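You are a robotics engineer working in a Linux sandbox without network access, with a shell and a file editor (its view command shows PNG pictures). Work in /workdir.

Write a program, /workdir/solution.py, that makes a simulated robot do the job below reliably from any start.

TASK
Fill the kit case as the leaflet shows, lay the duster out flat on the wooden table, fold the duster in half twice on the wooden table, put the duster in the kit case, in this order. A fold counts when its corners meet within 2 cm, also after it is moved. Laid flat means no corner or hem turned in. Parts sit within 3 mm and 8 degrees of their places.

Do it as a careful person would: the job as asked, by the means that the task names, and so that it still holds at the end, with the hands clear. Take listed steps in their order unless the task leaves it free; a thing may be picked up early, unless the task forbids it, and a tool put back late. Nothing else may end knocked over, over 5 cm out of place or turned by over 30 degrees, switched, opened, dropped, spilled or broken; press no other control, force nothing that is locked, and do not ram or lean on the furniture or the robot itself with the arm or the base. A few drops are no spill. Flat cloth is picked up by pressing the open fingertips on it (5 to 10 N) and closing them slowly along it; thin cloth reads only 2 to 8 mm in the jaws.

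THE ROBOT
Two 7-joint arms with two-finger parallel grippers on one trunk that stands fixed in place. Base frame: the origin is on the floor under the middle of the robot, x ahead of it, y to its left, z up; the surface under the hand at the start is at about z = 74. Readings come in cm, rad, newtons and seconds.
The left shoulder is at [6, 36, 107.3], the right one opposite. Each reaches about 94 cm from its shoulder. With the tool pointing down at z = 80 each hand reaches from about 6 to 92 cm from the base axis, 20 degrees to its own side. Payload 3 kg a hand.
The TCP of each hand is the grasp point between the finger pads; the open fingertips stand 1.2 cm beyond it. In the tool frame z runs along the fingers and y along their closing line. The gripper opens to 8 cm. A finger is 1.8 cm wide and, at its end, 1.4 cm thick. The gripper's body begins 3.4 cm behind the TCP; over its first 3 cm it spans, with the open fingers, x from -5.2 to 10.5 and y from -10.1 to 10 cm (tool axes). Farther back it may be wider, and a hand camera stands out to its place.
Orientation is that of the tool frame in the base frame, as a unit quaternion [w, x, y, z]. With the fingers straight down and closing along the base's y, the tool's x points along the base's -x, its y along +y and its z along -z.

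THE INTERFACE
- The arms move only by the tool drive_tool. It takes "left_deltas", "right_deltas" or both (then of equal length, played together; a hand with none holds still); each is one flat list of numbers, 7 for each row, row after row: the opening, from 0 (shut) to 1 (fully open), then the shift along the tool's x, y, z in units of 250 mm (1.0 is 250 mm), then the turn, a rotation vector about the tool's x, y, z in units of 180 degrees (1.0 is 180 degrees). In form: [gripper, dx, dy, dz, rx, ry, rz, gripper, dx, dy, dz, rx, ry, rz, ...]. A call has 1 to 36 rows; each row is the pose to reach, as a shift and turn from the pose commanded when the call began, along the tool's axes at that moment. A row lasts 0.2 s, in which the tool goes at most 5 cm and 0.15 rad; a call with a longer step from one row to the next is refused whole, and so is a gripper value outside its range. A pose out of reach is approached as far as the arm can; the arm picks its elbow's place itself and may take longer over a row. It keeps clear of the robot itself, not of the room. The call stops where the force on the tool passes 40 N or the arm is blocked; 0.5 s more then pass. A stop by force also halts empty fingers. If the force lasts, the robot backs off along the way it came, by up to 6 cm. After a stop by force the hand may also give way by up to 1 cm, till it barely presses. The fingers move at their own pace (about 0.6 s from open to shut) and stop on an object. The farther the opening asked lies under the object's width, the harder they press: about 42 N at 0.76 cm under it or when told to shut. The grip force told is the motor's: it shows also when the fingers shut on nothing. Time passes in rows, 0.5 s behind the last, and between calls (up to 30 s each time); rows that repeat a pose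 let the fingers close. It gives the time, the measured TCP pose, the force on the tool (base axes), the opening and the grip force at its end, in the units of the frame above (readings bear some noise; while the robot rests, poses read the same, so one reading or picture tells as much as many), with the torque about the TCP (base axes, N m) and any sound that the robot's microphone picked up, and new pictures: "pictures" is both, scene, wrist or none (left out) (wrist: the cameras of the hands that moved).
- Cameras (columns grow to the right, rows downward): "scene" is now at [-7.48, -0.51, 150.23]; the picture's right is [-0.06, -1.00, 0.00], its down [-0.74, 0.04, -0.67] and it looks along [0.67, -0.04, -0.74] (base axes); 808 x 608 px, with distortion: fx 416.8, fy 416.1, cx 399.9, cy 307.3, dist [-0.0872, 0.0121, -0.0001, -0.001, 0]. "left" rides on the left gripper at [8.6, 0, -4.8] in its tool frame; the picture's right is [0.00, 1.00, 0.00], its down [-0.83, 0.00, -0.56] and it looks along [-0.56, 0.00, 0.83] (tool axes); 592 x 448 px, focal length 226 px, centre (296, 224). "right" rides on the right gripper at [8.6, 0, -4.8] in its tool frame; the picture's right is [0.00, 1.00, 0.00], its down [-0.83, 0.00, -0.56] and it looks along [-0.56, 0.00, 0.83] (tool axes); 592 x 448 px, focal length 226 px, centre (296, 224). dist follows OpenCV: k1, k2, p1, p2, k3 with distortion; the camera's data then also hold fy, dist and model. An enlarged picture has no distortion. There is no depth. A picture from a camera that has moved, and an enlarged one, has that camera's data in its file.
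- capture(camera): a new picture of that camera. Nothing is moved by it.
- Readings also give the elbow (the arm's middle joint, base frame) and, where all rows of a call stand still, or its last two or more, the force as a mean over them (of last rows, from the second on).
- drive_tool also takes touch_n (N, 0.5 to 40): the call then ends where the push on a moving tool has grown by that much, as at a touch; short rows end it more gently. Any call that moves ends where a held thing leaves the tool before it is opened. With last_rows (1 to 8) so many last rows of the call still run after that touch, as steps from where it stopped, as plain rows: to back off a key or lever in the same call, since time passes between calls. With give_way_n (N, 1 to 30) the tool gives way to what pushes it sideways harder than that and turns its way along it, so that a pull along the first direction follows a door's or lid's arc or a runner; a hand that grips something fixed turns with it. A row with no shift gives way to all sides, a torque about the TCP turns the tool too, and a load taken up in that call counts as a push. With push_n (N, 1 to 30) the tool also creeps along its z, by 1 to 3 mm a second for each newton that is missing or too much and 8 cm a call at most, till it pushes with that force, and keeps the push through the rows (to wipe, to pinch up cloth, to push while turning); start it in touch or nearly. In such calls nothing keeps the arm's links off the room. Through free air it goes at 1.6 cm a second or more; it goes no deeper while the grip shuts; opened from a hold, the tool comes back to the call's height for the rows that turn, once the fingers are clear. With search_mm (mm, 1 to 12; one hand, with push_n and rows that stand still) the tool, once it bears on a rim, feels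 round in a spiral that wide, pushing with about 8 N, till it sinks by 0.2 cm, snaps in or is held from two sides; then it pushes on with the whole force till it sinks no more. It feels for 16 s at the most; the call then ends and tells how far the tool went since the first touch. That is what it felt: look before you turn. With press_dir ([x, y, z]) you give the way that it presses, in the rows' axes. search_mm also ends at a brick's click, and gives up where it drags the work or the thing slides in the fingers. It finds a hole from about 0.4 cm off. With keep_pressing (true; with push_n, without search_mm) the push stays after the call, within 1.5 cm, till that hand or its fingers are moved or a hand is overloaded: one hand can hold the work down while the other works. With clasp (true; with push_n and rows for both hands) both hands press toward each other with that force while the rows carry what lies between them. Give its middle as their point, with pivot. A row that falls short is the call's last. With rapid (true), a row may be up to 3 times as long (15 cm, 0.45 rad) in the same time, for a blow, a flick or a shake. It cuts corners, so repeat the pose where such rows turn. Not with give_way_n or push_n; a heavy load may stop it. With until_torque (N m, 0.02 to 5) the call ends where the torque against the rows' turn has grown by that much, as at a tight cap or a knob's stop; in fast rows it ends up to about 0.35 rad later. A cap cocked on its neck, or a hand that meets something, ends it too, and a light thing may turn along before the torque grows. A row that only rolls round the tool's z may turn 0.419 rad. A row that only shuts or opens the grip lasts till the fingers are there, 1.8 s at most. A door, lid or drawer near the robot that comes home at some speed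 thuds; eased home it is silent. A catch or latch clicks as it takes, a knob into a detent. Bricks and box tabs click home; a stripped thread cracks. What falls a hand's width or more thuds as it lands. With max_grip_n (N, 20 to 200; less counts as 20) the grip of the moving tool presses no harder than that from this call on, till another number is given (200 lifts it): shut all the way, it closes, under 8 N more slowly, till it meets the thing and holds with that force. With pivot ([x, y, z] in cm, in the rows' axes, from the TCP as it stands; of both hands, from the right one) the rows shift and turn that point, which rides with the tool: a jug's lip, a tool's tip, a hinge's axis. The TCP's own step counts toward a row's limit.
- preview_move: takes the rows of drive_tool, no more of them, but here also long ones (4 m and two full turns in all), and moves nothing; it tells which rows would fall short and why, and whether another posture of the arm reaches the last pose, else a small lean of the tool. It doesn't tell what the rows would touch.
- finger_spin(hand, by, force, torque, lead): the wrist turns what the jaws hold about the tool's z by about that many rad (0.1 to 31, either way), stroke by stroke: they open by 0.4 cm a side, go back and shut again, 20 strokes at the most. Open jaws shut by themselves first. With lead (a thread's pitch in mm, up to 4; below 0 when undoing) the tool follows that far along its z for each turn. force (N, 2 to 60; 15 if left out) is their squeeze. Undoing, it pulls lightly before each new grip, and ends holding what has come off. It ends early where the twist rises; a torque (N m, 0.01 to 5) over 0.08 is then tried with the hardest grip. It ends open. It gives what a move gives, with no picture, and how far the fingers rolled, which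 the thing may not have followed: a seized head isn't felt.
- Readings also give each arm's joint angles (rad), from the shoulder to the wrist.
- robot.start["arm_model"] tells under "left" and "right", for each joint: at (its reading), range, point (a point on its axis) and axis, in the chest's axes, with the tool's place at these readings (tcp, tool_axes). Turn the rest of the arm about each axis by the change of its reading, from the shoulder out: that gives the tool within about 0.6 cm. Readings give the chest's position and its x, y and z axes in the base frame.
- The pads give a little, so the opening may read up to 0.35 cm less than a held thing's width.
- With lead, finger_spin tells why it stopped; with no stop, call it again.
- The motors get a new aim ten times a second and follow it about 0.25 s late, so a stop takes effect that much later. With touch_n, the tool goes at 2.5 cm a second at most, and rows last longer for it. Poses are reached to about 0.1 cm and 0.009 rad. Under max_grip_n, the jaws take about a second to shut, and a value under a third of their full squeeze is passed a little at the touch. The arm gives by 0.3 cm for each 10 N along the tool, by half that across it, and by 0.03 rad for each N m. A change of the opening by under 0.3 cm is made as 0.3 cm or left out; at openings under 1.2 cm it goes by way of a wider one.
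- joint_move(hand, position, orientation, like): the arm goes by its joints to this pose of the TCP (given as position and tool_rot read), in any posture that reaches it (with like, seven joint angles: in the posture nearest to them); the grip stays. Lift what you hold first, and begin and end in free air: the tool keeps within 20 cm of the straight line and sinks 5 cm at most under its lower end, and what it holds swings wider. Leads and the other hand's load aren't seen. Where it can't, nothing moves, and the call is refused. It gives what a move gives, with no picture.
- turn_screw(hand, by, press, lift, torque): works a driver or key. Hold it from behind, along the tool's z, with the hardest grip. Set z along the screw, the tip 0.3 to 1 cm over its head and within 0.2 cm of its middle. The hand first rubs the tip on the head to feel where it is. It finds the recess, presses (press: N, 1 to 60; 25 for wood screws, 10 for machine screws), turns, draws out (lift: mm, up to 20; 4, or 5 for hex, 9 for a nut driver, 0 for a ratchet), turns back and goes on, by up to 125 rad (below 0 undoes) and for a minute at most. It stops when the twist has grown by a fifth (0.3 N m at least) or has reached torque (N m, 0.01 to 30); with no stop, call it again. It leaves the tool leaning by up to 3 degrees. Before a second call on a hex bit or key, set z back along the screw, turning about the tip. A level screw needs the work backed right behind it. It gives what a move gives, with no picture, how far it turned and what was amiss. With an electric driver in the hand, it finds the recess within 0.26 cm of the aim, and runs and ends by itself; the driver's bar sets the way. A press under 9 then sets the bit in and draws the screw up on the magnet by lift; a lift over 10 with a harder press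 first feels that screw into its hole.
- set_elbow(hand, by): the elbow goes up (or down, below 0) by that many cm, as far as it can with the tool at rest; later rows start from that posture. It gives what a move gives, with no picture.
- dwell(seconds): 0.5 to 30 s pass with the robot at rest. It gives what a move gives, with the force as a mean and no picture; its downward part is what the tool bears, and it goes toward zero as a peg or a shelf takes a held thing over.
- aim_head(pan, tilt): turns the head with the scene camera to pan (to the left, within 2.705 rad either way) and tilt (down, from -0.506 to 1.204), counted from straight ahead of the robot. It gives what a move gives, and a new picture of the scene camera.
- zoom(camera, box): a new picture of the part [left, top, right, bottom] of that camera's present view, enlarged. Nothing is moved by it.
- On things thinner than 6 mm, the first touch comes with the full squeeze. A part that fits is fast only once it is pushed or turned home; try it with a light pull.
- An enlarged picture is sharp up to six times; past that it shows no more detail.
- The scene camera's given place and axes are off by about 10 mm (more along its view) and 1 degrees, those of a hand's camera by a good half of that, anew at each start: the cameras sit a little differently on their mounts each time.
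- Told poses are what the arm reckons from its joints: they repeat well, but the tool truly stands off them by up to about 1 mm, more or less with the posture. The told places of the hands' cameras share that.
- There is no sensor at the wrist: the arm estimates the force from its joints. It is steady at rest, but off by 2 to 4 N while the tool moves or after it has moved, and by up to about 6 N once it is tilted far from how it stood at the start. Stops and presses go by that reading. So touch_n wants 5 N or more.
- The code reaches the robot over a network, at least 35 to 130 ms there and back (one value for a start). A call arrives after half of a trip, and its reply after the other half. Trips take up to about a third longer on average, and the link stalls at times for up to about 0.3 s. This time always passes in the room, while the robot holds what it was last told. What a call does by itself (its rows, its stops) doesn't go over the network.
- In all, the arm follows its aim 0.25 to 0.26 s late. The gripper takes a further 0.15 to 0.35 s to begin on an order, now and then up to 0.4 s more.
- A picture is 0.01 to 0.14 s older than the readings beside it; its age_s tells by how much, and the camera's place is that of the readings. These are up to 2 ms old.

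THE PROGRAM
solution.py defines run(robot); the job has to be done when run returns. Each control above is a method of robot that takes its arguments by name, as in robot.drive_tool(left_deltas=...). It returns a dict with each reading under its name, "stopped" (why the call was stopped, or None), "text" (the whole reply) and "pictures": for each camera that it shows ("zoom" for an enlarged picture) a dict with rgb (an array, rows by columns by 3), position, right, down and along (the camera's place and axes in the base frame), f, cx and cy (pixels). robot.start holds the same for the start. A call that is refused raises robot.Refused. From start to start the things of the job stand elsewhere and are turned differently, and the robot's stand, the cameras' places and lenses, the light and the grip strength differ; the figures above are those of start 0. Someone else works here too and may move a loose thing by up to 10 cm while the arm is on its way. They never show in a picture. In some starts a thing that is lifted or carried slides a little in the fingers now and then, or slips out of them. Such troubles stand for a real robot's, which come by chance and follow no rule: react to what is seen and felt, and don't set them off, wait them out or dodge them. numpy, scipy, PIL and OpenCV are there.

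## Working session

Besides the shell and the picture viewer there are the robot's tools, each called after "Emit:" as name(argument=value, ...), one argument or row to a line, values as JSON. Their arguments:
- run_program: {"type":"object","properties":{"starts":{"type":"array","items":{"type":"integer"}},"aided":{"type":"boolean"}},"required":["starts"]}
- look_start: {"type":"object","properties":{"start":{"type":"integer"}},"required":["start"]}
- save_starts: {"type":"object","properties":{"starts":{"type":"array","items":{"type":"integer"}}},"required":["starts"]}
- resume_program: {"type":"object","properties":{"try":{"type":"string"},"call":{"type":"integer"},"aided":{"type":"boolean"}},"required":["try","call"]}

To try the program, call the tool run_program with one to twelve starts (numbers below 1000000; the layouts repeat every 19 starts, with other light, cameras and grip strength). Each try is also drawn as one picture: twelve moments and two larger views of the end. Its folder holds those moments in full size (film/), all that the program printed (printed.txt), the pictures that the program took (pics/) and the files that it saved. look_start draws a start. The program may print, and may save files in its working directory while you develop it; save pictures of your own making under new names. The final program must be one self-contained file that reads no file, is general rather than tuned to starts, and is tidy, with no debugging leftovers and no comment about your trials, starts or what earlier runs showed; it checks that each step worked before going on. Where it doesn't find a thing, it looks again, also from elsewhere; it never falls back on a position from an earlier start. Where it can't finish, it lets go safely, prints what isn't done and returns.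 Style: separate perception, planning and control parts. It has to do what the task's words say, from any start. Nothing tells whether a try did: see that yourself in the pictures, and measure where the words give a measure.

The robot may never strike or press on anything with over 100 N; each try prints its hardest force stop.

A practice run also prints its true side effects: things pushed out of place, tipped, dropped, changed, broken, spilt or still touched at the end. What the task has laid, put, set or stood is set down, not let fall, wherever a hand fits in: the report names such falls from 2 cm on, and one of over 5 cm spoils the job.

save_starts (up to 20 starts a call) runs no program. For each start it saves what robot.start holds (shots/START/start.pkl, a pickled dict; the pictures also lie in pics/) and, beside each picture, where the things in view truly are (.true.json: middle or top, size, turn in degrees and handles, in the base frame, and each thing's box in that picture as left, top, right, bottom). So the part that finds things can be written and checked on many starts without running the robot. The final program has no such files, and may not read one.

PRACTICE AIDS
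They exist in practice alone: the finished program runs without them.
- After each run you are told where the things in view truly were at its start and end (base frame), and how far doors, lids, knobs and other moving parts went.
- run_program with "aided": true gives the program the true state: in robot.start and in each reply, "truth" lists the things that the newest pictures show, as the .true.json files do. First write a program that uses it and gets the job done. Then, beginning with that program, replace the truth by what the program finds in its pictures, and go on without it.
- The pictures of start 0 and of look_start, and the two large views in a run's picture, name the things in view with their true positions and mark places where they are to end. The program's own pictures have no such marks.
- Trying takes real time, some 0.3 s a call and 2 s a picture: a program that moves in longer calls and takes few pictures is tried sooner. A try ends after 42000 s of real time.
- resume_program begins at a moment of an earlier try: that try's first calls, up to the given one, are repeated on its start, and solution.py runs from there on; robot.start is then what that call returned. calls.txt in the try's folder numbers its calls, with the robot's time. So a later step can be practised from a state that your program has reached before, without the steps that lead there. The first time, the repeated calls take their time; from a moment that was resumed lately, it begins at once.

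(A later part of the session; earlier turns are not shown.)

```bash
cd /workdir && ls src dev && wc -l src/*.py
```

```text
dev:
base.py
brief.py
build.sh
c1.py
c10.py
c11.py
c12.py
c13.py
c14.py
c15.py
c16.py
c17.py
c18.py
c19.py
c2.py
c20.py
c3.py
c4.py
c5.py
c6.py
c7.py
c8.py
c9.py
cam.py
crop.py
d1.py
e1.py
e2.py
e3.py
e4.py
e5.py
e6.py
f1.py
f2.py
f3.py
g1.py
lab.py
last.sh
layouts.pkl
mont.py
mounts.pkl
pick.py
r.py
r1.py
r2.py
r3.py
r4.py
r5.py
r6.py
r7.py
resume.py
spy.py
t_bias.py
t_cal.py
t_corner.py
t_fold1.py
t_fold2.py
t_folds.py
t_layout.py
t_off.py
t_pairs.py
t_plan.py
t_replay.py
t_sheet.py
t_table.py
t_table0.py
t_why.py
tops.py
work.py
x_cloth.py

src:
a_geometry.py
b_pictures.py
c_case.py
d_table.py
e_sheet.py
g_room.py
h_plan_duster.py
k_arms.py
m_place.py
p_duster.py
  110 src/a_geometry.py
  109 src/b_pictures.py
  132 src/c_case.py
   69 src/d_table.py
  141 src/e_sheet.py
  173 src/g_room.py
  319 src/h_plan_duster.py
  146 src/k_arms.py
  100 src/m_place.py
  223 src/p_duster.py
 1522 total
```

```bash
cd /workdir && cat src/a_geometry.py src/b_pictures.py src/c_case.py
```

```text
"""Fill the cleaning kit, lay the duster flat, fold it twice and put it in the case.

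Lengths are in cm, angles in degrees, and places in the robot's base frame.
The file has four parts: geometry, perception, planning and control.
"""
import contextlib
import copy
import itertools

import cv2
import numpy as np
from scipy import ndimage, optimize, spatial
from scipy.spatial.transform import Rotation

# =====================================================================================
# Geometry
# =====================================================================================

TABLE_Z = 74.0
FINGERTIP = 1.2                      # the fingertips' reach beyond the TCP
HANDS = ("left", "right")
SIDE = {"left": 1.0, "right": -1.0}
UP = np.array([0.0, 0.0, 1.0])


def unit(v):
    v = np.asarray(v, float)
    return v / max(np.linalg.norm(v), 1e-9)


def dist(a, b):
    return float(np.linalg.norm(np.asarray(a, float) - np.asarray(b, float)))


def at(point, z):
    """The point with the same x and y at height z."""
    return np.array([point[0], point[1], z], float)


def bearing(v):
    return float(np.degrees(np.arctan2(v[1], v[0])))


def heading(angle):
    return np.array([np.cos(np.radians(angle)), np.sin(np.radians(angle))])


def perp(v):
    return np.array([-v[1], v[0]], float)


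def wrap(angle, period=360.0):
    return (angle + period / 2) % period - period / 2


def about(axis, angle):
    return Rotation.from_rotvec(unit(axis) * np.radians(angle)).as_matrix()


def turn_between(a, b):
    return Rotation.from_matrix(a.T @ b).as_rotvec()


def continued(before, turn):
    """The rotation vector `turn`, told the long way round if that goes on from `before`."""
    return min(turn, turn - 2 * np.pi * unit(turn), key=lambda other: dist(other, before))


class Pose:
    """The place and attitude of a tool.

    With no pitch and roll the fingers point down and the hand's camera looks toward the
    bearing `yaw`; the fingers close across that bearing. A positive pitch leans the hand
    away from its camera's side, and roll leans it along its closing line.
    """
    DOWN = np.diag([-1.0, 1.0, -1.0])

    def __init__(self, position, yaw=0.0, pitch=0.0, roll=0.0):
        self.position = np.array(position, float)
        self.angles = np.array([yaw, pitch, roll], float)
        self.yaw = float(yaw)
        self.axes = Rotation.from_euler("ZYX", self.angles, degrees=True).as_matrix() @ self.DOWN

    @staticmethod
    def from_axes(position, axes):
        return Pose(position, *Rotation.from_matrix(axes @ Pose.DOWN).as_euler("ZYX", degrees=True))

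    @staticmethod
    def read(reply, hand):
        w, x, y, z = reply[hand + "_tool_rot"]
        return Pose.from_axes(reply[hand + "_position"], Rotation.from_quat([x, y, z, w]).as_matrix())

    def moved_to(self, position):
        return Pose(position, *self.angles)

    def shifted(self, shift):
        return self.moved_to(self.position + shift)

    def raised_to(self, z):
        return self.moved_to(at(self.position, z))

    def turned(self, axis, angle):
        return Pose.from_axes(self.position, about(axis, angle) @ self.axes)

    def toward(self, other, share):
        return Pose(self.position + (other.position - self.position) * share,
                    *(self.angles + (other.angles - self.angles) * share))

    def place(self, local):
        return self.position + np.asarray(local, float) @ self.axes.T


# =====================================================================================
# Perception
# =====================================================================================

class Picture:
    """A picture free of distortion, with the place and axes of its camera."""

    def __init__(self, rgb, position, axes, f, centre):
        self.rgb, self.position, self.axes, self.f, self.centre = rgb, position, axes, f, centre

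    @staticmethod
    def read(data):
        axes = Rotation.from_matrix([data["right"], data["down"], data["along"]]).as_matrix()
        return Picture(np.ascontiguousarray(data["rgb"], np.float32),
                       np.array(data["position"], float), axes, data["f"],
                       np.array([data["cx"], data["cy"]]))

    def remounted(self, mount):
        """The same picture from a camera shifted (cm) and turned (rad) along its own axes."""
        return Picture(self.rgb, self.position + mount[:3] @ self.axes,
                       Rotation.from_rotvec(mount[3:6]).as_matrix() @ self.axes,
                       self.f, self.centre)

    def tinted(self, gains):
        return Picture(self.rgb * np.float32(gains), self.position, self.axes, self.f, self.centre)

    @property
    def size(self):
        return np.array(self.rgb.shape[1::-1])

    def project(self, points):
        seen = (np.asarray(points, float) - self.position) @ self.axes.T
        return self.f * seen[..., :2] / np.maximum(seen[..., 2:], 1e-2) + self.centre

    def rays(self, pixels):
        flat = (np.asarray(pixels, float) - self.centre) / self.f
        return np.concatenate([flat, np.ones_like(flat[..., :1])], -1) @ self.axes

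    def on_level(self, pixels, z):
        rays = self.rays(pixels)
        return self.position + rays * (z - self.position[2]) / np.minimum(rays[..., 2:], -1e-6)

    def shows(self, pixels, margin=1.0):
        return np.all((pixels > margin) & (pixels < self.size - margin), axis=-1)

    def sample(self, pixels, image=None):
        where = np.float32(pixels - 0.5)
        return cv2.remap(self.rgb if image is None else image, where[..., 0], where[..., 1],
                         cv2.INTER_LINEAR)

    def box_round(self, points, margin=6):
        pixels = self.project(points)
        low = np.clip(pixels.min(0) - margin, 0, self.size - 16)
        high = np.clip(pixels.max(0) + margin, low + 16, self.size)
        return [int(v) for v in (*low, *high)]


class Plan:
    """A level plane as seen from straight above: rows run along x, columns along y."""

    def __init__(self, picture, low, high, z, cell):
        self.low, self.cell = np.array(low, float), cell
        x, y = np.meshgrid(np.arange(low[0], high[0], cell), np.arange(low[1], high[1], cell),
                           indexing="ij")
        self.places = np.stack([x, y], -1)
        pixels = picture.project(np.stack([x, y, np.full_like(x, z)], -1))
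        self.seen = picture.shows(pixels)
        self.rgb = picture.sample(pixels)


def trace_edges(picture, image, points, normals, reach, signed=True):
    """Finds a model's edges in `image`, within `reach` cm along their normals.

    With `signed`, only steps that rise along the normal count. Returns for each point the
    pixel of the edge, the direction across it, the pixels per cm and the step's strength.
    """
    start = picture.project(points)
    along = (picture.project(points + normals * 0.01) - start) / 0.01
    scale = np.linalg.norm(along, axis=1)
    offsets = np.linspace(-reach, reach, 41)
    pixels = start[:, None] + along[:, None] * offsets[None, :, None]
    profile = picture.sample(pixels, image).reshape(len(points), len(offsets), -1)
    blur = np.clip(0.7 / (np.median(scale) * (offsets[1] - offsets[0])), 0.7, 6)
    slope = ndimage.gaussian_filter1d(profile, blur, axis=1, order=1, mode="nearest") * blur
    slope = np.maximum(slope[..., 0], 0) if signed else np.linalg.norm(slope, axis=2)
    best = np.argmax(slope * (1 - 0.4 * (offsets / reach) ** 2), axis=1).clip(1, len(offsets) - 2)
    before, peak, after = (slope[np.arange(len(points)), best + k] for k in (-1, 0, 1))
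    between = np.clip(0.5 * (after - before) / np.maximum(2 * peak - before - after, 1e-6), -1, 1)
    found = offsets[best] + between * (offsets[1] - offsets[0])
    strength = peak * picture.shows(pixels).all(1) * (np.abs(found) < 0.9 * reach)
    return start + along * found[:, None], along / scale[:, None], scale, strength


def brightness(rgb):
    return rgb.mean(-1)


def blueness(rgb):
    return (rgb[..., 2] - rgb[..., 0]) / (rgb[..., 2] + rgb[..., 0] + 20)


def largest_patch(mask, weight=None):
    labels, count = ndimage.label(mask)
    if count == 0:
        return mask
    sizes = ndimage.sum(mask if weight is None else weight, labels, np.arange(1, count + 1))
    return labels == 1 + np.argmax(sizes)


# The kit case, measured from its middle: x runs from the tray to the rack of sockets.
RACK_Z = TABLE_Z + 4.0
CASE_HALF = np.array([15.0, 10.8])
RIM_Z = TABLE_Z + 2.6
TRAY_MIDDLE = np.array([-4.3, 0.0])
TRAY_HALF = np.array([10.2, 10.3])
TRAY_Z = TABLE_Z + 0.4
ROW_X = 11.23
HOLES = {"bottle": (8.2, 1.65), "tube": (4.1, 1.25), "tin": (-0.3, 1.95), "brush": (-4.5, 1.0)}
SLOT = (np.array([ROW_X, -8.4]), np.array([2.95, 0.9]))
LABEL = (np.array([7.38, 0.0]), np.array([0.66, 4.5]))
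RACK_LOW, RACK_HIGH = np.array([6.3, -10.4]), np.array([14.5, 10.4])


class Case:
    def __init__(self, x, y, yaw):
        self.middle, self.yaw = np.array([x, y]), yaw

    def place(self, local, z=RACK_Z):
        local = np.asarray(local, float)[..., :2]
        flat = self.middle + local @ about(UP, self.yaw)[:2, :2].T
        return np.concatenate([flat, np.full_like(flat[..., :1], z)], -1)

    def local(self, points):
        return (np.asarray(points, float)[..., :2] - self.middle) @ about(UP, self.yaw)[:2, :2]

    def socket(self, name, z=RACK_Z):
        return self.place([ROW_X, HOLES[name][0]] if name in HOLES else SLOT[0], z)

    def rack_corners(self):
        return self.place(list(itertools.product(*zip(RACK_LOW, RACK_HIGH))))

    def edges(self, names):
        """Points on the named sockets' and the label's edges; normals point to the bright side."""
        points, normals = [], []
        ring = np.array([heading(a) for a in range(0, 360, 10)])
        for name in names:
            if name in HOLES:
                points.append([ROW_X, HOLES[name][0]] + HOLES[name][1] * ring)
                normals.append(ring)
        for (middle, half), sign in [(LABEL, -1)] + [(SLOT, 1)] * ("cartridge" in names):
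            for normal in (heading(a) for a in range(0, 360, 90)):
                spread = np.linspace(-0.8, 0.8, 10)[:, None] * perp(normal)
                points.append(middle + (normal + spread) * half)
                normals.append(np.tile(sign * normal, (10, 1)))
        return self.place(np.vstack(points)), Case(0, 0, self.yaw).place(np.vstack(normals), 0)


ALL_SOCKETS = (*HOLES, "cartridge")


def match_rack(picture, low, high, cell, yaws):
    """The case whose rack best matches the picture between `low` and `high`, and the match."""
    plan = Plan(picture, low, high, RACK_Z, cell)
    grey = brightness(plan.rgb)
    best = (-1.0, None)
    for yaw in yaws:
        frame = Case(0, 0, yaw)
        corners = frame.rack_corners()[:, :2]
        origin = corners.min(0)
        spans = (np.arange(a, b, cell) for a, b in zip(origin, corners.max(0)))
        local = frame.local(np.stack(np.meshgrid(*spans, indexing="ij"), -1))
        model = np.full(local.shape[:2], 0.5, np.float32)
        for y, radius in HOLES.values():
            model[np.linalg.norm(local - [ROW_X, y], axis=-1) < radius] = 0.15
        for (middle, half), shade in ((SLOT, 0.15), (LABEL, 0.7)):
            model[np.all(np.abs(local - middle) < half, axis=-1)] = shade
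        inside = np.all((local > RACK_LOW) & (local < RACK_HIGH), axis=-1).astype(np.float32)
        scores = cv2.matchTemplate(grey, model, cv2.TM_CCOEFF_NORMED, mask=inside)
        scores[~np.isfinite(scores) | (scores > 1)] = 0
        if scores.max() > best[0]:
            shift = np.array(np.unravel_index(scores.argmax(), scores.shape)) * cell
            best = (float(scores.max()), Case(*(plan.low + shift - origin), yaw))
    return best[1], best[0]


def edge_misfit(picture, points, traced):
    """How far (cm) the model's points lie from the edges traced for them."""
    pixels, across, scale, strength = traced
    misfit = ((picture.project(points) - pixels) * across).sum(1) / scale
    return misfit[strength > 0.25 * np.percentile(strength, 70)]


def trace_rack(picture, guess):
    """The edges of the empty rack in a picture whose camera is only roughly known."""
    corners = guess.rack_corners()[:, :2]
    case, score = match_rack(picture, corners.min(0) - 4, corners.max(0) + 4, 0.12, [guess.yaw])
    if score < 0.6:
        return None
    points, normals = case.edges(ALL_SOCKETS)
    grey, mount = brightness(picture.rgb), np.zeros(6)
    for reach in (0.6, 0.3, 0.2):
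        traced = trace_edges(picture.remounted(mount), grey, points, normals, reach)
        mount = optimize.least_squares(
            lambda m: np.r_[edge_misfit(picture.remounted(m), points, traced) / 0.02,
                            m / [3, 3, 3, 0.1, 0.1, 0.1]], mount, loss="soft_l1").x
    return traced


def calibrate(views, guess, fixed=False):
    """The camera's mount and the case's place from (picture, traced edges) of several poses.

    With `fixed`, the case is known to stand at `guess`. Also returns the typical misfit in cm.
    """
    start = np.array([*guess.middle, guess.yaw])
    leeway = np.r_[[0.5] * 3, [0.012] * 3, [0.01] * 3 if fixed else [5.0] * 3]

    def misfits(q):
        points = Case(*(start + q[6:])).edges(ALL_SOCKETS)[0]
        return np.concatenate([edge_misfit(picture.remounted(q[:6]), points, traced)
                               for picture, traced in views])

    q = optimize.least_squares(lambda q: np.r_[misfits(q) / 0.1, q / leeway], np.zeros(9),
                               loss="soft_l1", x_scale=leeway).x
    return q[:6], Case(*(start + q[6:])), float(np.median(np.abs(misfits(q))))


def refine_case(picture, case, names, reach=0.5):
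    """The case shifted so that the named empty sockets fit the picture, or None if they don't."""
    grey = brightness(picture.rgb)
    for reach in (reach, 0.25, 0.15):
        points, normals = case.edges(names)
        traced = trace_edges(picture, grey, points, normals, reach)
        if np.count_nonzero(traced[3]) < 25:
            return None
        fit = optimize.least_squares(
            lambda s: edge_misfit(picture, points + np.r_[s, 0], traced) / 0.02, np.zeros(2),
            loss="cauchy")
        case = Case(*(case.middle + fit.x), case.yaw)
    return case if np.median(np.abs(fit.fun)) < 2.5 else None
```

```bash
cd /workdir && cat src/d_table.py src/e_sheet.py src/g_room.py
```

```text
LEAFLET_WIDTH, LEAFLET_HEIGHT, LEAFLET_DEPTH, LEAFLET_LEAN = 42.0, 26.5, 19.5, 27.0
WOOD = np.float32([160, 125, 85])    # the table's colour, to which pictures are balanced


def hues(rgb):
    """Colour without brightness."""
    return np.log((rgb[..., [0, 2]] + 4) / (rgb[..., [1]] + 4))


def wood_gains(picture):
    """The gains that give the table in this picture its standard colour."""
    rgb = cv2.blur(picture.rgb, (5, 5))[::3, ::3].reshape(-1, 3)
    hue = hues(rgb)
    brown = (hue[:, 0] > 0.1) & (hue[:, 0] < 0.5) & (hue[:, 1] < -0.18) & (hue[:, 1] > -0.8)
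    return WOOD / np.median(rgb[brown], axis=0) if brown.sum() > 200 else np.ones(3)


def is_wood(rgb):
    return np.all(np.abs(hues(rgb) - hues(WOOD)) < [0.11, 0.2], axis=-1) & (brightness(rgb) > 55)


class Table:
    """The edges of the table top, and the foot of the leaflet that stands on it."""

    def __init__(self, pictures):
        plans = [Plan(picture, (10, -100), (130, 80), TABLE_Z, 0.3) for picture in pictures]
        wood = np.any([is_wood(plan.rgb) & plan.seen for plan in plans], axis=0)
        wood = ndimage.binary_opening(wood, iterations=3)
        wood &= largest_patch(ndimage.binary_dilation(wood, iterations=10))
        places = plans[0].places
        rows, columns = (np.flatnonzero(wood.sum(axis) > 40) for axis in (1, 0))
        self.found = len(rows) > 100 and len(columns) > 300
        if not self.found:
            return
        self.front = places[int(np.percentile(wood[:, columns].argmax(0), 60)), 0, 0]
        self.back = places[rows[-1], 0, 0]
        self.right, self.left = places[0, columns[[0, -1]], 1]
        paper = sum(plan.seen * (brightness(plan.rgb) > 135) * (np.abs(hues(plan.rgb)[..., 1]) < 0.17)
                    for plan in plans) / np.maximum(sum(plan.seen * 1.0 for plan in plans), 1)
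        self.leaflet, match = self.match_leaflet(plans[0], paper * self.holds(places, 1.0))
        self.found = match > 0.3

    def holds(self, points, margin=0.0):
        low, high = np.array([self.front, self.right]), np.array([self.back, self.left])
        return np.all((points[..., :2] > low + margin) & (points[..., :2] < high - margin), axis=-1)

    @staticmethod
    def match_leaflet(plan, paper):
        """The right and left end of the straight edge at which the paper begins, and the match."""
        best = (0.0, None)
        x, y = np.meshgrid(*[np.arange(-24, 24.1, plan.cell)] * 2, indexing="ij")
        for slant in np.arange(-30, 31, 1.5):
            back = heading(slant)
            behind, along = x * back[0] + y * back[1], np.abs(y * back[0] - x * back[1])
            strip = (behind > 0) & (behind < 2) & (along < LEAFLET_WIDTH / 2)
            before = (behind < 0) & (behind > -2) & (along < LEAFLET_WIDTH / 2)
            kernel = np.float32(strip / strip.sum() - before / before.sum())
            scores = cv2.filter2D(np.float32(paper), -1, kernel, borderType=cv2.BORDER_CONSTANT)
            if scores.max() > best[0]:
                middle = plan.places[np.unravel_index(scores.argmax(), scores.shape)] - 0.5 * back
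                best = (scores.max(), middle + np.outer([-0.5, 0.5], perp(back)) * LEAFLET_WIDTH)
        return best[1], best[0]

    def clear_to(self, right, left):
        """How far back the table is bare of the leaflet between these two values of y."""
        foot = np.linspace(*self.leaflet, 43)
        return min([self.back, *foot[(foot[:, 1] > right) & (foot[:, 1] < left), 0]])


DUSTER_SIDE = 33.3
OUTLINE_STEP = 0.25


class Tip:
    """A convex corner of the duster's outline; `crisp` if two hems lie flat and meet in it."""

    def __init__(self, index, place, angle, inward, runs=(0.0, 0.0), crisp=False):
        self.index, self.place, self.angle, self.inward = index, place, angle, inward
        self.runs, self.crisp = runs, crisp


class Sheet:
    """The duster's outline as it is seen from above."""

    def __init__(self, plan, threshold=0.2):
        self.low, self.cell = plan.low, plan.cell
        blue = cv2.GaussianBlur(blueness(plan.rgb), (0, 0), 1) * plan.seen
        mask = ndimage.binary_opening(blue > threshold, iterations=2)
        mask = ndimage.binary_fill_holes(largest_patch(mask, blue > 0.33))
        self.area = mask.sum() * self.cell ** 2
        self.found = self.area > 60
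        if not self.found:
            return
        self.cut = not ndimage.binary_erosion(plan.seen, iterations=3)[mask].all()
        self.middle = plan.places[mask].mean(0)
        self.inside = self.cell * np.where(mask, ndimage.distance_transform_edt(mask) - 0.5,
                                           0.5 - ndimage.distance_transform_edt(~mask))
        self.outline = self.trace(mask)
        self.tips = self.find_tips()

    def trace(self, mask):
        """Evenly spaced points round the mask, counter-clockwise."""
        contours = cv2.findContours(np.uint8(mask), cv2.RETR_EXTERNAL, cv2.CHAIN_APPROX_NONE)[0]
        ring = self.low + self.cell * max(contours, key=len)[:, 0, ::-1]
        if cv2.contourArea(np.float32(ring), True) < 0:
            ring = ring[::-1]
        ring = ndimage.uniform_filter1d(ring, 3, axis=0, mode="wrap")
        way = np.r_[0, np.cumsum(np.linalg.norm(np.diff(ring, axis=0), axis=1))]
        steps = np.arange(0, way[-1], OUTLINE_STEP)
        return np.stack([np.interp(steps, way, ring[:, k]) for k in (0, 1)], 1)

    def depth(self, points):
        """How far points lie inside the outline."""
        cells = (np.asarray(points, float)[..., :2] - self.low) / self.cell
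        return ndimage.map_coordinates(self.inside, np.moveaxis(np.atleast_2d(cells), -1, 0),
                                       order=1, cval=-9.0)

    def stretch(self, first, count):
        return self.outline[(first + np.sign(count) * np.arange(abs(count) + 1)) % len(self.outline)]

    @staticmethod
    def bulge(line):
        """How far a stretch of the outline strays from its chord."""
        return float(np.abs((line - line[0]) @ perp(unit(line[-1] - line[0]))).max())

    def straight_run(self, index, way):
        count = 8
        while count < 150 and self.bulge(self.stretch(index, way * (count + 4))) < 0.8:
            count += 4
        return count * OUTLINE_STEP

    def find_tips(self, span=12):
        ahead, behind = (np.roll(self.outline, k, 0) - self.outline for k in (-span, span))
        angles = np.degrees(np.arctan2(behind[:, 1], behind[:, 0])
                            - np.arctan2(ahead[:, 1], ahead[:, 0])) % 360
        sharpest = ndimage.minimum_filter1d(angles, 2 * span + 1, mode="wrap")
        return [Tip(i, self.outline[i], angles[i], heading(bearing(ahead[i]) + angles[i] / 2),
                    (self.straight_run(i, -1), self.straight_run(i, 1)), self.is_crisp(i))
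                for i in np.flatnonzero((angles == sharpest) & (angles < 140))]

    def is_crisp(self, index):
        sides = [self.stretch(index + 4 * way, 28 * way) for way in (-1, 1)]
        ways = [unit(side[-6:].mean(0) - side[:6].mean(0)) for side in sides]
        across = [side @ perp(way) for side, way in zip(sides, ways)]
        if max(np.abs(values - values.mean()).max() for values in across) > 0.19 or abs(
                ways[0] @ ways[1]) > 0.3:
            return False
        apex = np.linalg.solve([perp(way) for way in ways], [values.mean() for values in across])
        return dist(apex, self.outline[index]) < 0.55

    def tip_near(self, point):
        return min(self.tips, key=lambda tip: dist(tip.place, point[:2]))

    def tip_at(self, index):
        """Any point of the outline, treated as a tip."""
        index %= len(self.outline)
        along = unit(self.stretch(index, 8)[-1] - self.stretch(index, -8)[-1])
        return Tip(index, self.outline[index], 180.0, perp(along))

    def quadrilateral(self):
        """The corners of the four straight lines that most of the outline follows.

        They run counter-clockwise from the far right one.
        """
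        box = cv2.boxPoints(cv2.minAreaRect(np.float32(self.outline)))
        angles = wrap(bearing(box[1] - box[0]), 90) + np.array([0.0, 90, 180, 270])
        offsets = (self.outline @ heading(angles)).max(0)
        for _ in range(3):
            side = (self.outline @ heading(angles) - offsets).argmax(1)
            fit = optimize.least_squares(
                lambda q: np.r_[(self.outline * heading(q[4:][side]).T).sum(1) - q[side],
                                (q[4:] - angles) / 20],
                [*offsets, *angles], loss="soft_l1", f_scale=0.2).x
            offsets, angles = fit[:4], fit[4:]
        return np.array([np.linalg.solve(heading(angles[[k - 1, k]]).T, offsets[[k - 1, k]])
                         for k in range(4)])

    def sides(self):
        corners = self.quadrilateral()
        return np.linalg.norm(corners - np.roll(corners, 1, 0), axis=1)

    def shortfall(self):
        """How far the outline falls short of the duster's full spread, at its worst."""
        corners = self.quadrilateral()
        rim = np.linspace(corners, np.roll(corners, 1, 0), 20).reshape(-1, 2)
        return float(max(-self.depth(rim).min(), (DUSTER_SIDE - self.sides().min()) * 0.6))

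    def reach(self, start, way):
        """How far the outline lies from a point inside it, in the direction `way`."""
        lengths = np.arange(0, 50, 0.05)
        return float(lengths[np.argmax(self.depth(start + np.outer(lengths, way)) < 0)])

    def middle_line(self):
        """For the duster folded once, its hems toward the robot: the middles of its crease and hems.

        None if the outline isn't that of a half.
        """
        corners, sides = self.quadrilateral(), self.sides()
        if sides[1::2].min() < DUSTER_SIDE - 1.5 or np.abs(sides[::2] - DUSTER_SIDE / 2).max() > 1.6:
            return None
        crease, hem = corners[:2].mean(0), corners[2:].mean(0)
        out = unit(hem - crease)
        beyond = min(self.reach(hem - out * 4 + perp(out) * aside, out) for aside in (-4.6, 4.6)) - 4
        return crease, hem + out * beyond

    def is_quarter(self):
        """Whether the outline is that of the duster neatly folded twice."""
        return bool(np.all(np.abs(self.sides() - DUSTER_SIDE / 2) < 1.6))


# =====================================================================================
# Planning
# =====================================================================================
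# A step is a dict that gives a pose for one hand or for both.

SHOULDER = {hand: np.array([6.0, 36.0 * SIDE[hand], 107.3]) for hand in HANDS}
WRIST_MIDDLE = {"left": -50.0, "right": 45.0}    # the middle of each wrist's range of yaw
FULL_OPENING = 8.0


def box_points(low, high, spacing=1.2):
    """Points all over the faces of a box."""
    ticks = [np.linspace(a, b, int(np.ceil((b - a) / spacing)) + 1) for a, b in zip(low, high)]
    points = np.stack(np.meshgrid(*ticks), -1).reshape(-1, 3)
    return points[np.any((points == low) | (points == high), axis=1)]


HAND_BODY = np.vstack([
    box_points((-2.3, -10.2, -5.0), (2.3, 10.2, -3.4)),
    box_points((-3.2, -10.2, -10.2), (3.2, 10.2, -5.0)),
    box_points((-5.2, -2.0, -8.6), (-2.0, 2.0, -4.4)),
    box_points((3.0, -1.7, -7.6), (11.0, 1.7, -3.4)),
    [[5 * np.cos(a), 5 * np.sin(a), z] for a in np.arange(0, 6.2, 0.4) for z in range(-26, -10, 3)]])
FINGER = np.vstack([box_points((-0.9, 0.0, -1.0), (0.9, 1.4, FINGERTIP), 0.5),
                    box_points((-1.05, 0.6, -3.4), (1.05, 2.5, -1.0), 0.6)])


def finger_points(opening):
    finger = FINGER + [0, opening / 2, 0]
    return np.vstack([finger, finger * [1, -1, 1]])


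def resting(pose, opening, z):
    """The pose, raised or lowered so that the fingers reach down to z."""
    return pose.shifted(UP * (z - pose.place(finger_points(opening))[:, 2].min()))


def wrist_turn(hand, pose):
    """The pose's yaw, counted from the middle of the wrist's range."""
    return wrap(pose.yaw - bearing(pose.position - SHOULDER[hand]) - WRIST_MIDDLE[hand])


def unwound(hand, pose):
    """The same pose, its yaw told as the wrist reaches it."""
    middle = bearing(pose.position - SHOULDER[hand]) + WRIST_MIDDLE[hand]
    return Pose(pose.position, middle + wrist_turn(hand, pose), *pose.angles[1:])


def arm_stretch(hand, pose):
    """The distance from the shoulder to the wrist: 20 with the arm folded, 72 with it straight."""
    x, y, z = (pose.place([0, 0, -20.7]) - SHOULDER[hand]) @ pose.axes
    return float(np.hypot(np.hypot(x, y) - 8.8, z))


def reaches(hand, pose):
    return 23 < arm_stretch(hand, pose) < 70.5 and abs(wrist_turn(hand, pose)) < 152


def pulled_into_reach(hand, pose):
    """The pose, shifted toward the shoulder as far as the arm needs."""
    back = at(unit((SHOULDER[hand] - pose.position)[:2]), 0)
    while arm_stretch(hand, pose) > 69 and dist(pose.position[:2], SHOULDER[hand][:2]) > 40:
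        pose = pose.shifted(back)
    return pose


def leaned_into_reach(hand, pose):
    """The pose, leaning toward the shoulder or away from it as far as the arm needs."""
    axis = np.cross(UP, SHOULDER[hand] - pose.position) * np.sign(arm_stretch(hand, pose) - 45)
    for lean in range(0, 37, 2):
        leaned = pose.turned(axis, lean)
        if 24.5 < arm_stretch(hand, leaned) < 69:
            break
    return leaned


def interpolated(start, steps, length, turn):
    """Steps from `start` on that are at most `length` cm and `turn` degrees apart."""
    fine = []
    for step in steps:
        legs = {hand: (unwound(hand, start[hand]), unwound(hand, step.get(hand, start[hand])))
                for hand in start}
        count = 1 + int(max(max(dist(a.position, b.position) / length,
                                (0.3 * np.abs(a.angles - b.angles).sum()
                                 + 0.7 * dist(a.angles, b.angles)) / turn) for a, b in legs.values()))
        fine += [{hand: a.toward(b, (k + 1) / count) for hand, (a, b) in legs.items()}
                 for k in range(count)]
        start = fine[-1]
    return fine


class Solid:
    """A convex obstacle, given by points on its faces and their outward normals."""

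    def __init__(self, faces):
        self.normals = np.array([unit(normal) for _, normal in faces])
        self.offsets = np.array([point @ unit(normal) for point, normal in faces])

    @staticmethod
    def box(middle, half, yaw=0.0):
        axes = about(UP, yaw).T
        return Solid([(middle + sign * axes[k] * half[k], sign * axes[k])
                      for k in range(3) for sign in (-1, 1)])

    def distance(self, points):
        return float((points @ self.normals.T - self.offsets).max(1).min())


class Post:
    """An upright cylinder as an obstacle."""

    def __init__(self, place, radius, top):
        self.place, self.radius, self.top = np.array(place[:2], float), radius, top

    def distance(self, points):
        out = np.linalg.norm(points[:, :2] - self.place, axis=1) - self.radius
        return float(np.maximum(out, points[:, 2] - self.top).min())


def fixtures(table):
    """The leaflet, and the wall that runs along the table's right edge."""
    right, left = (at(end, TABLE_Z) for end in table.leaflet)
    along = unit(left - right)
    back = np.cross(along, UP)
    face = -back * np.cos(np.radians(LEAFLET_LEAN)) + UP * np.sin(np.radians(LEAFLET_LEAN))
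    leaflet = Solid([(right, face), (right, -along), (left, along),
                     (right + back * LEAFLET_DEPTH, back), (right + UP * LEAFLET_HEIGHT, UP)])
    return [leaflet, Solid([(np.array([0, table.right, 0]), [0, 1, 0])])]


def case_solids(case):
    """The case's three free walls and its rack."""
    (x, y), rim = CASE_HALF - 0.2, RIM_Z - TABLE_Z
    boxes = [((-x, 0), (0.3, y, rim)), ((0, y), (x, 0.3, rim)), ((0, -y), (x, 0.3, rim)),
             ((RACK_LOW + RACK_HIGH) / 2, (*(RACK_HIGH - RACK_LOW) / 2 + 0.4, RACK_Z - TABLE_Z))]
    return [Solid.box(case.place(middle, TABLE_Z), half, case.yaw) for middle, half in boxes]


def clearance(obstacles, pose, opening):
    """How near a hand comes to the obstacles, or its body to the table."""
    body = pose.place(HAND_BODY)
    points = np.vstack([body, pose.place(finger_points(opening))])
    return min([body[:, 2].min() - TABLE_Z] + [obstacle.distance(points) for obstacle in obstacles])


def arm_line(hand, pose):
    """Points along the forearm and the wrist, with the elbow up."""
    shoulder, top = SHOULDER[hand], pose.place([0, 0, -20.7])
    inward = (shoulder - top) @ pose.axes
    wrist = top + pose.axes[:, :2] @ unit(inward[:2]) * 8.8
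    way, length = unit(wrist - shoulder), min(dist(wrist, shoulder), 71.9)
    along = (32.7 ** 2 - 39.3 ** 2 + length ** 2) / (2 * length)
    elbow = shoulder + way * along + unit(UP - way * way[2]) * np.sqrt(max(32.7 ** 2 - along ** 2, 0))
    return np.vstack([np.linspace(elbow, wrist, 12), np.linspace(wrist, top, 3),
                      pose.place([[0, 0, z] for z in (-25, -15)])])


def arms_gap(step):
    """The room left between the two arms."""
    lines = [arm_line(hand, step[hand]) for hand in HANDS]
    left, right = (step[hand].place(HAND_BODY[::3]) for hand in HANDS)
    return float(min(spatial.distance.cdist(*lines).min() - 14,
                     spatial.distance.cdist(left, right).min() - 0.5,
                     spatial.distance.cdist(left, lines[1]).min() - 7,
                     spatial.distance.cdist(right, lines[0]).min() - 7))


def is_free(obstacles, step, opening=0.0):
    """Whether the hands reach a step, clear of the room and of each other."""
    return (all(reaches(hand, pose) and clearance(obstacles, pose, opening) > 0.5
                for hand, pose in step.items()) and (len(step) < 2 or arms_gap(step) > 1.0))
```

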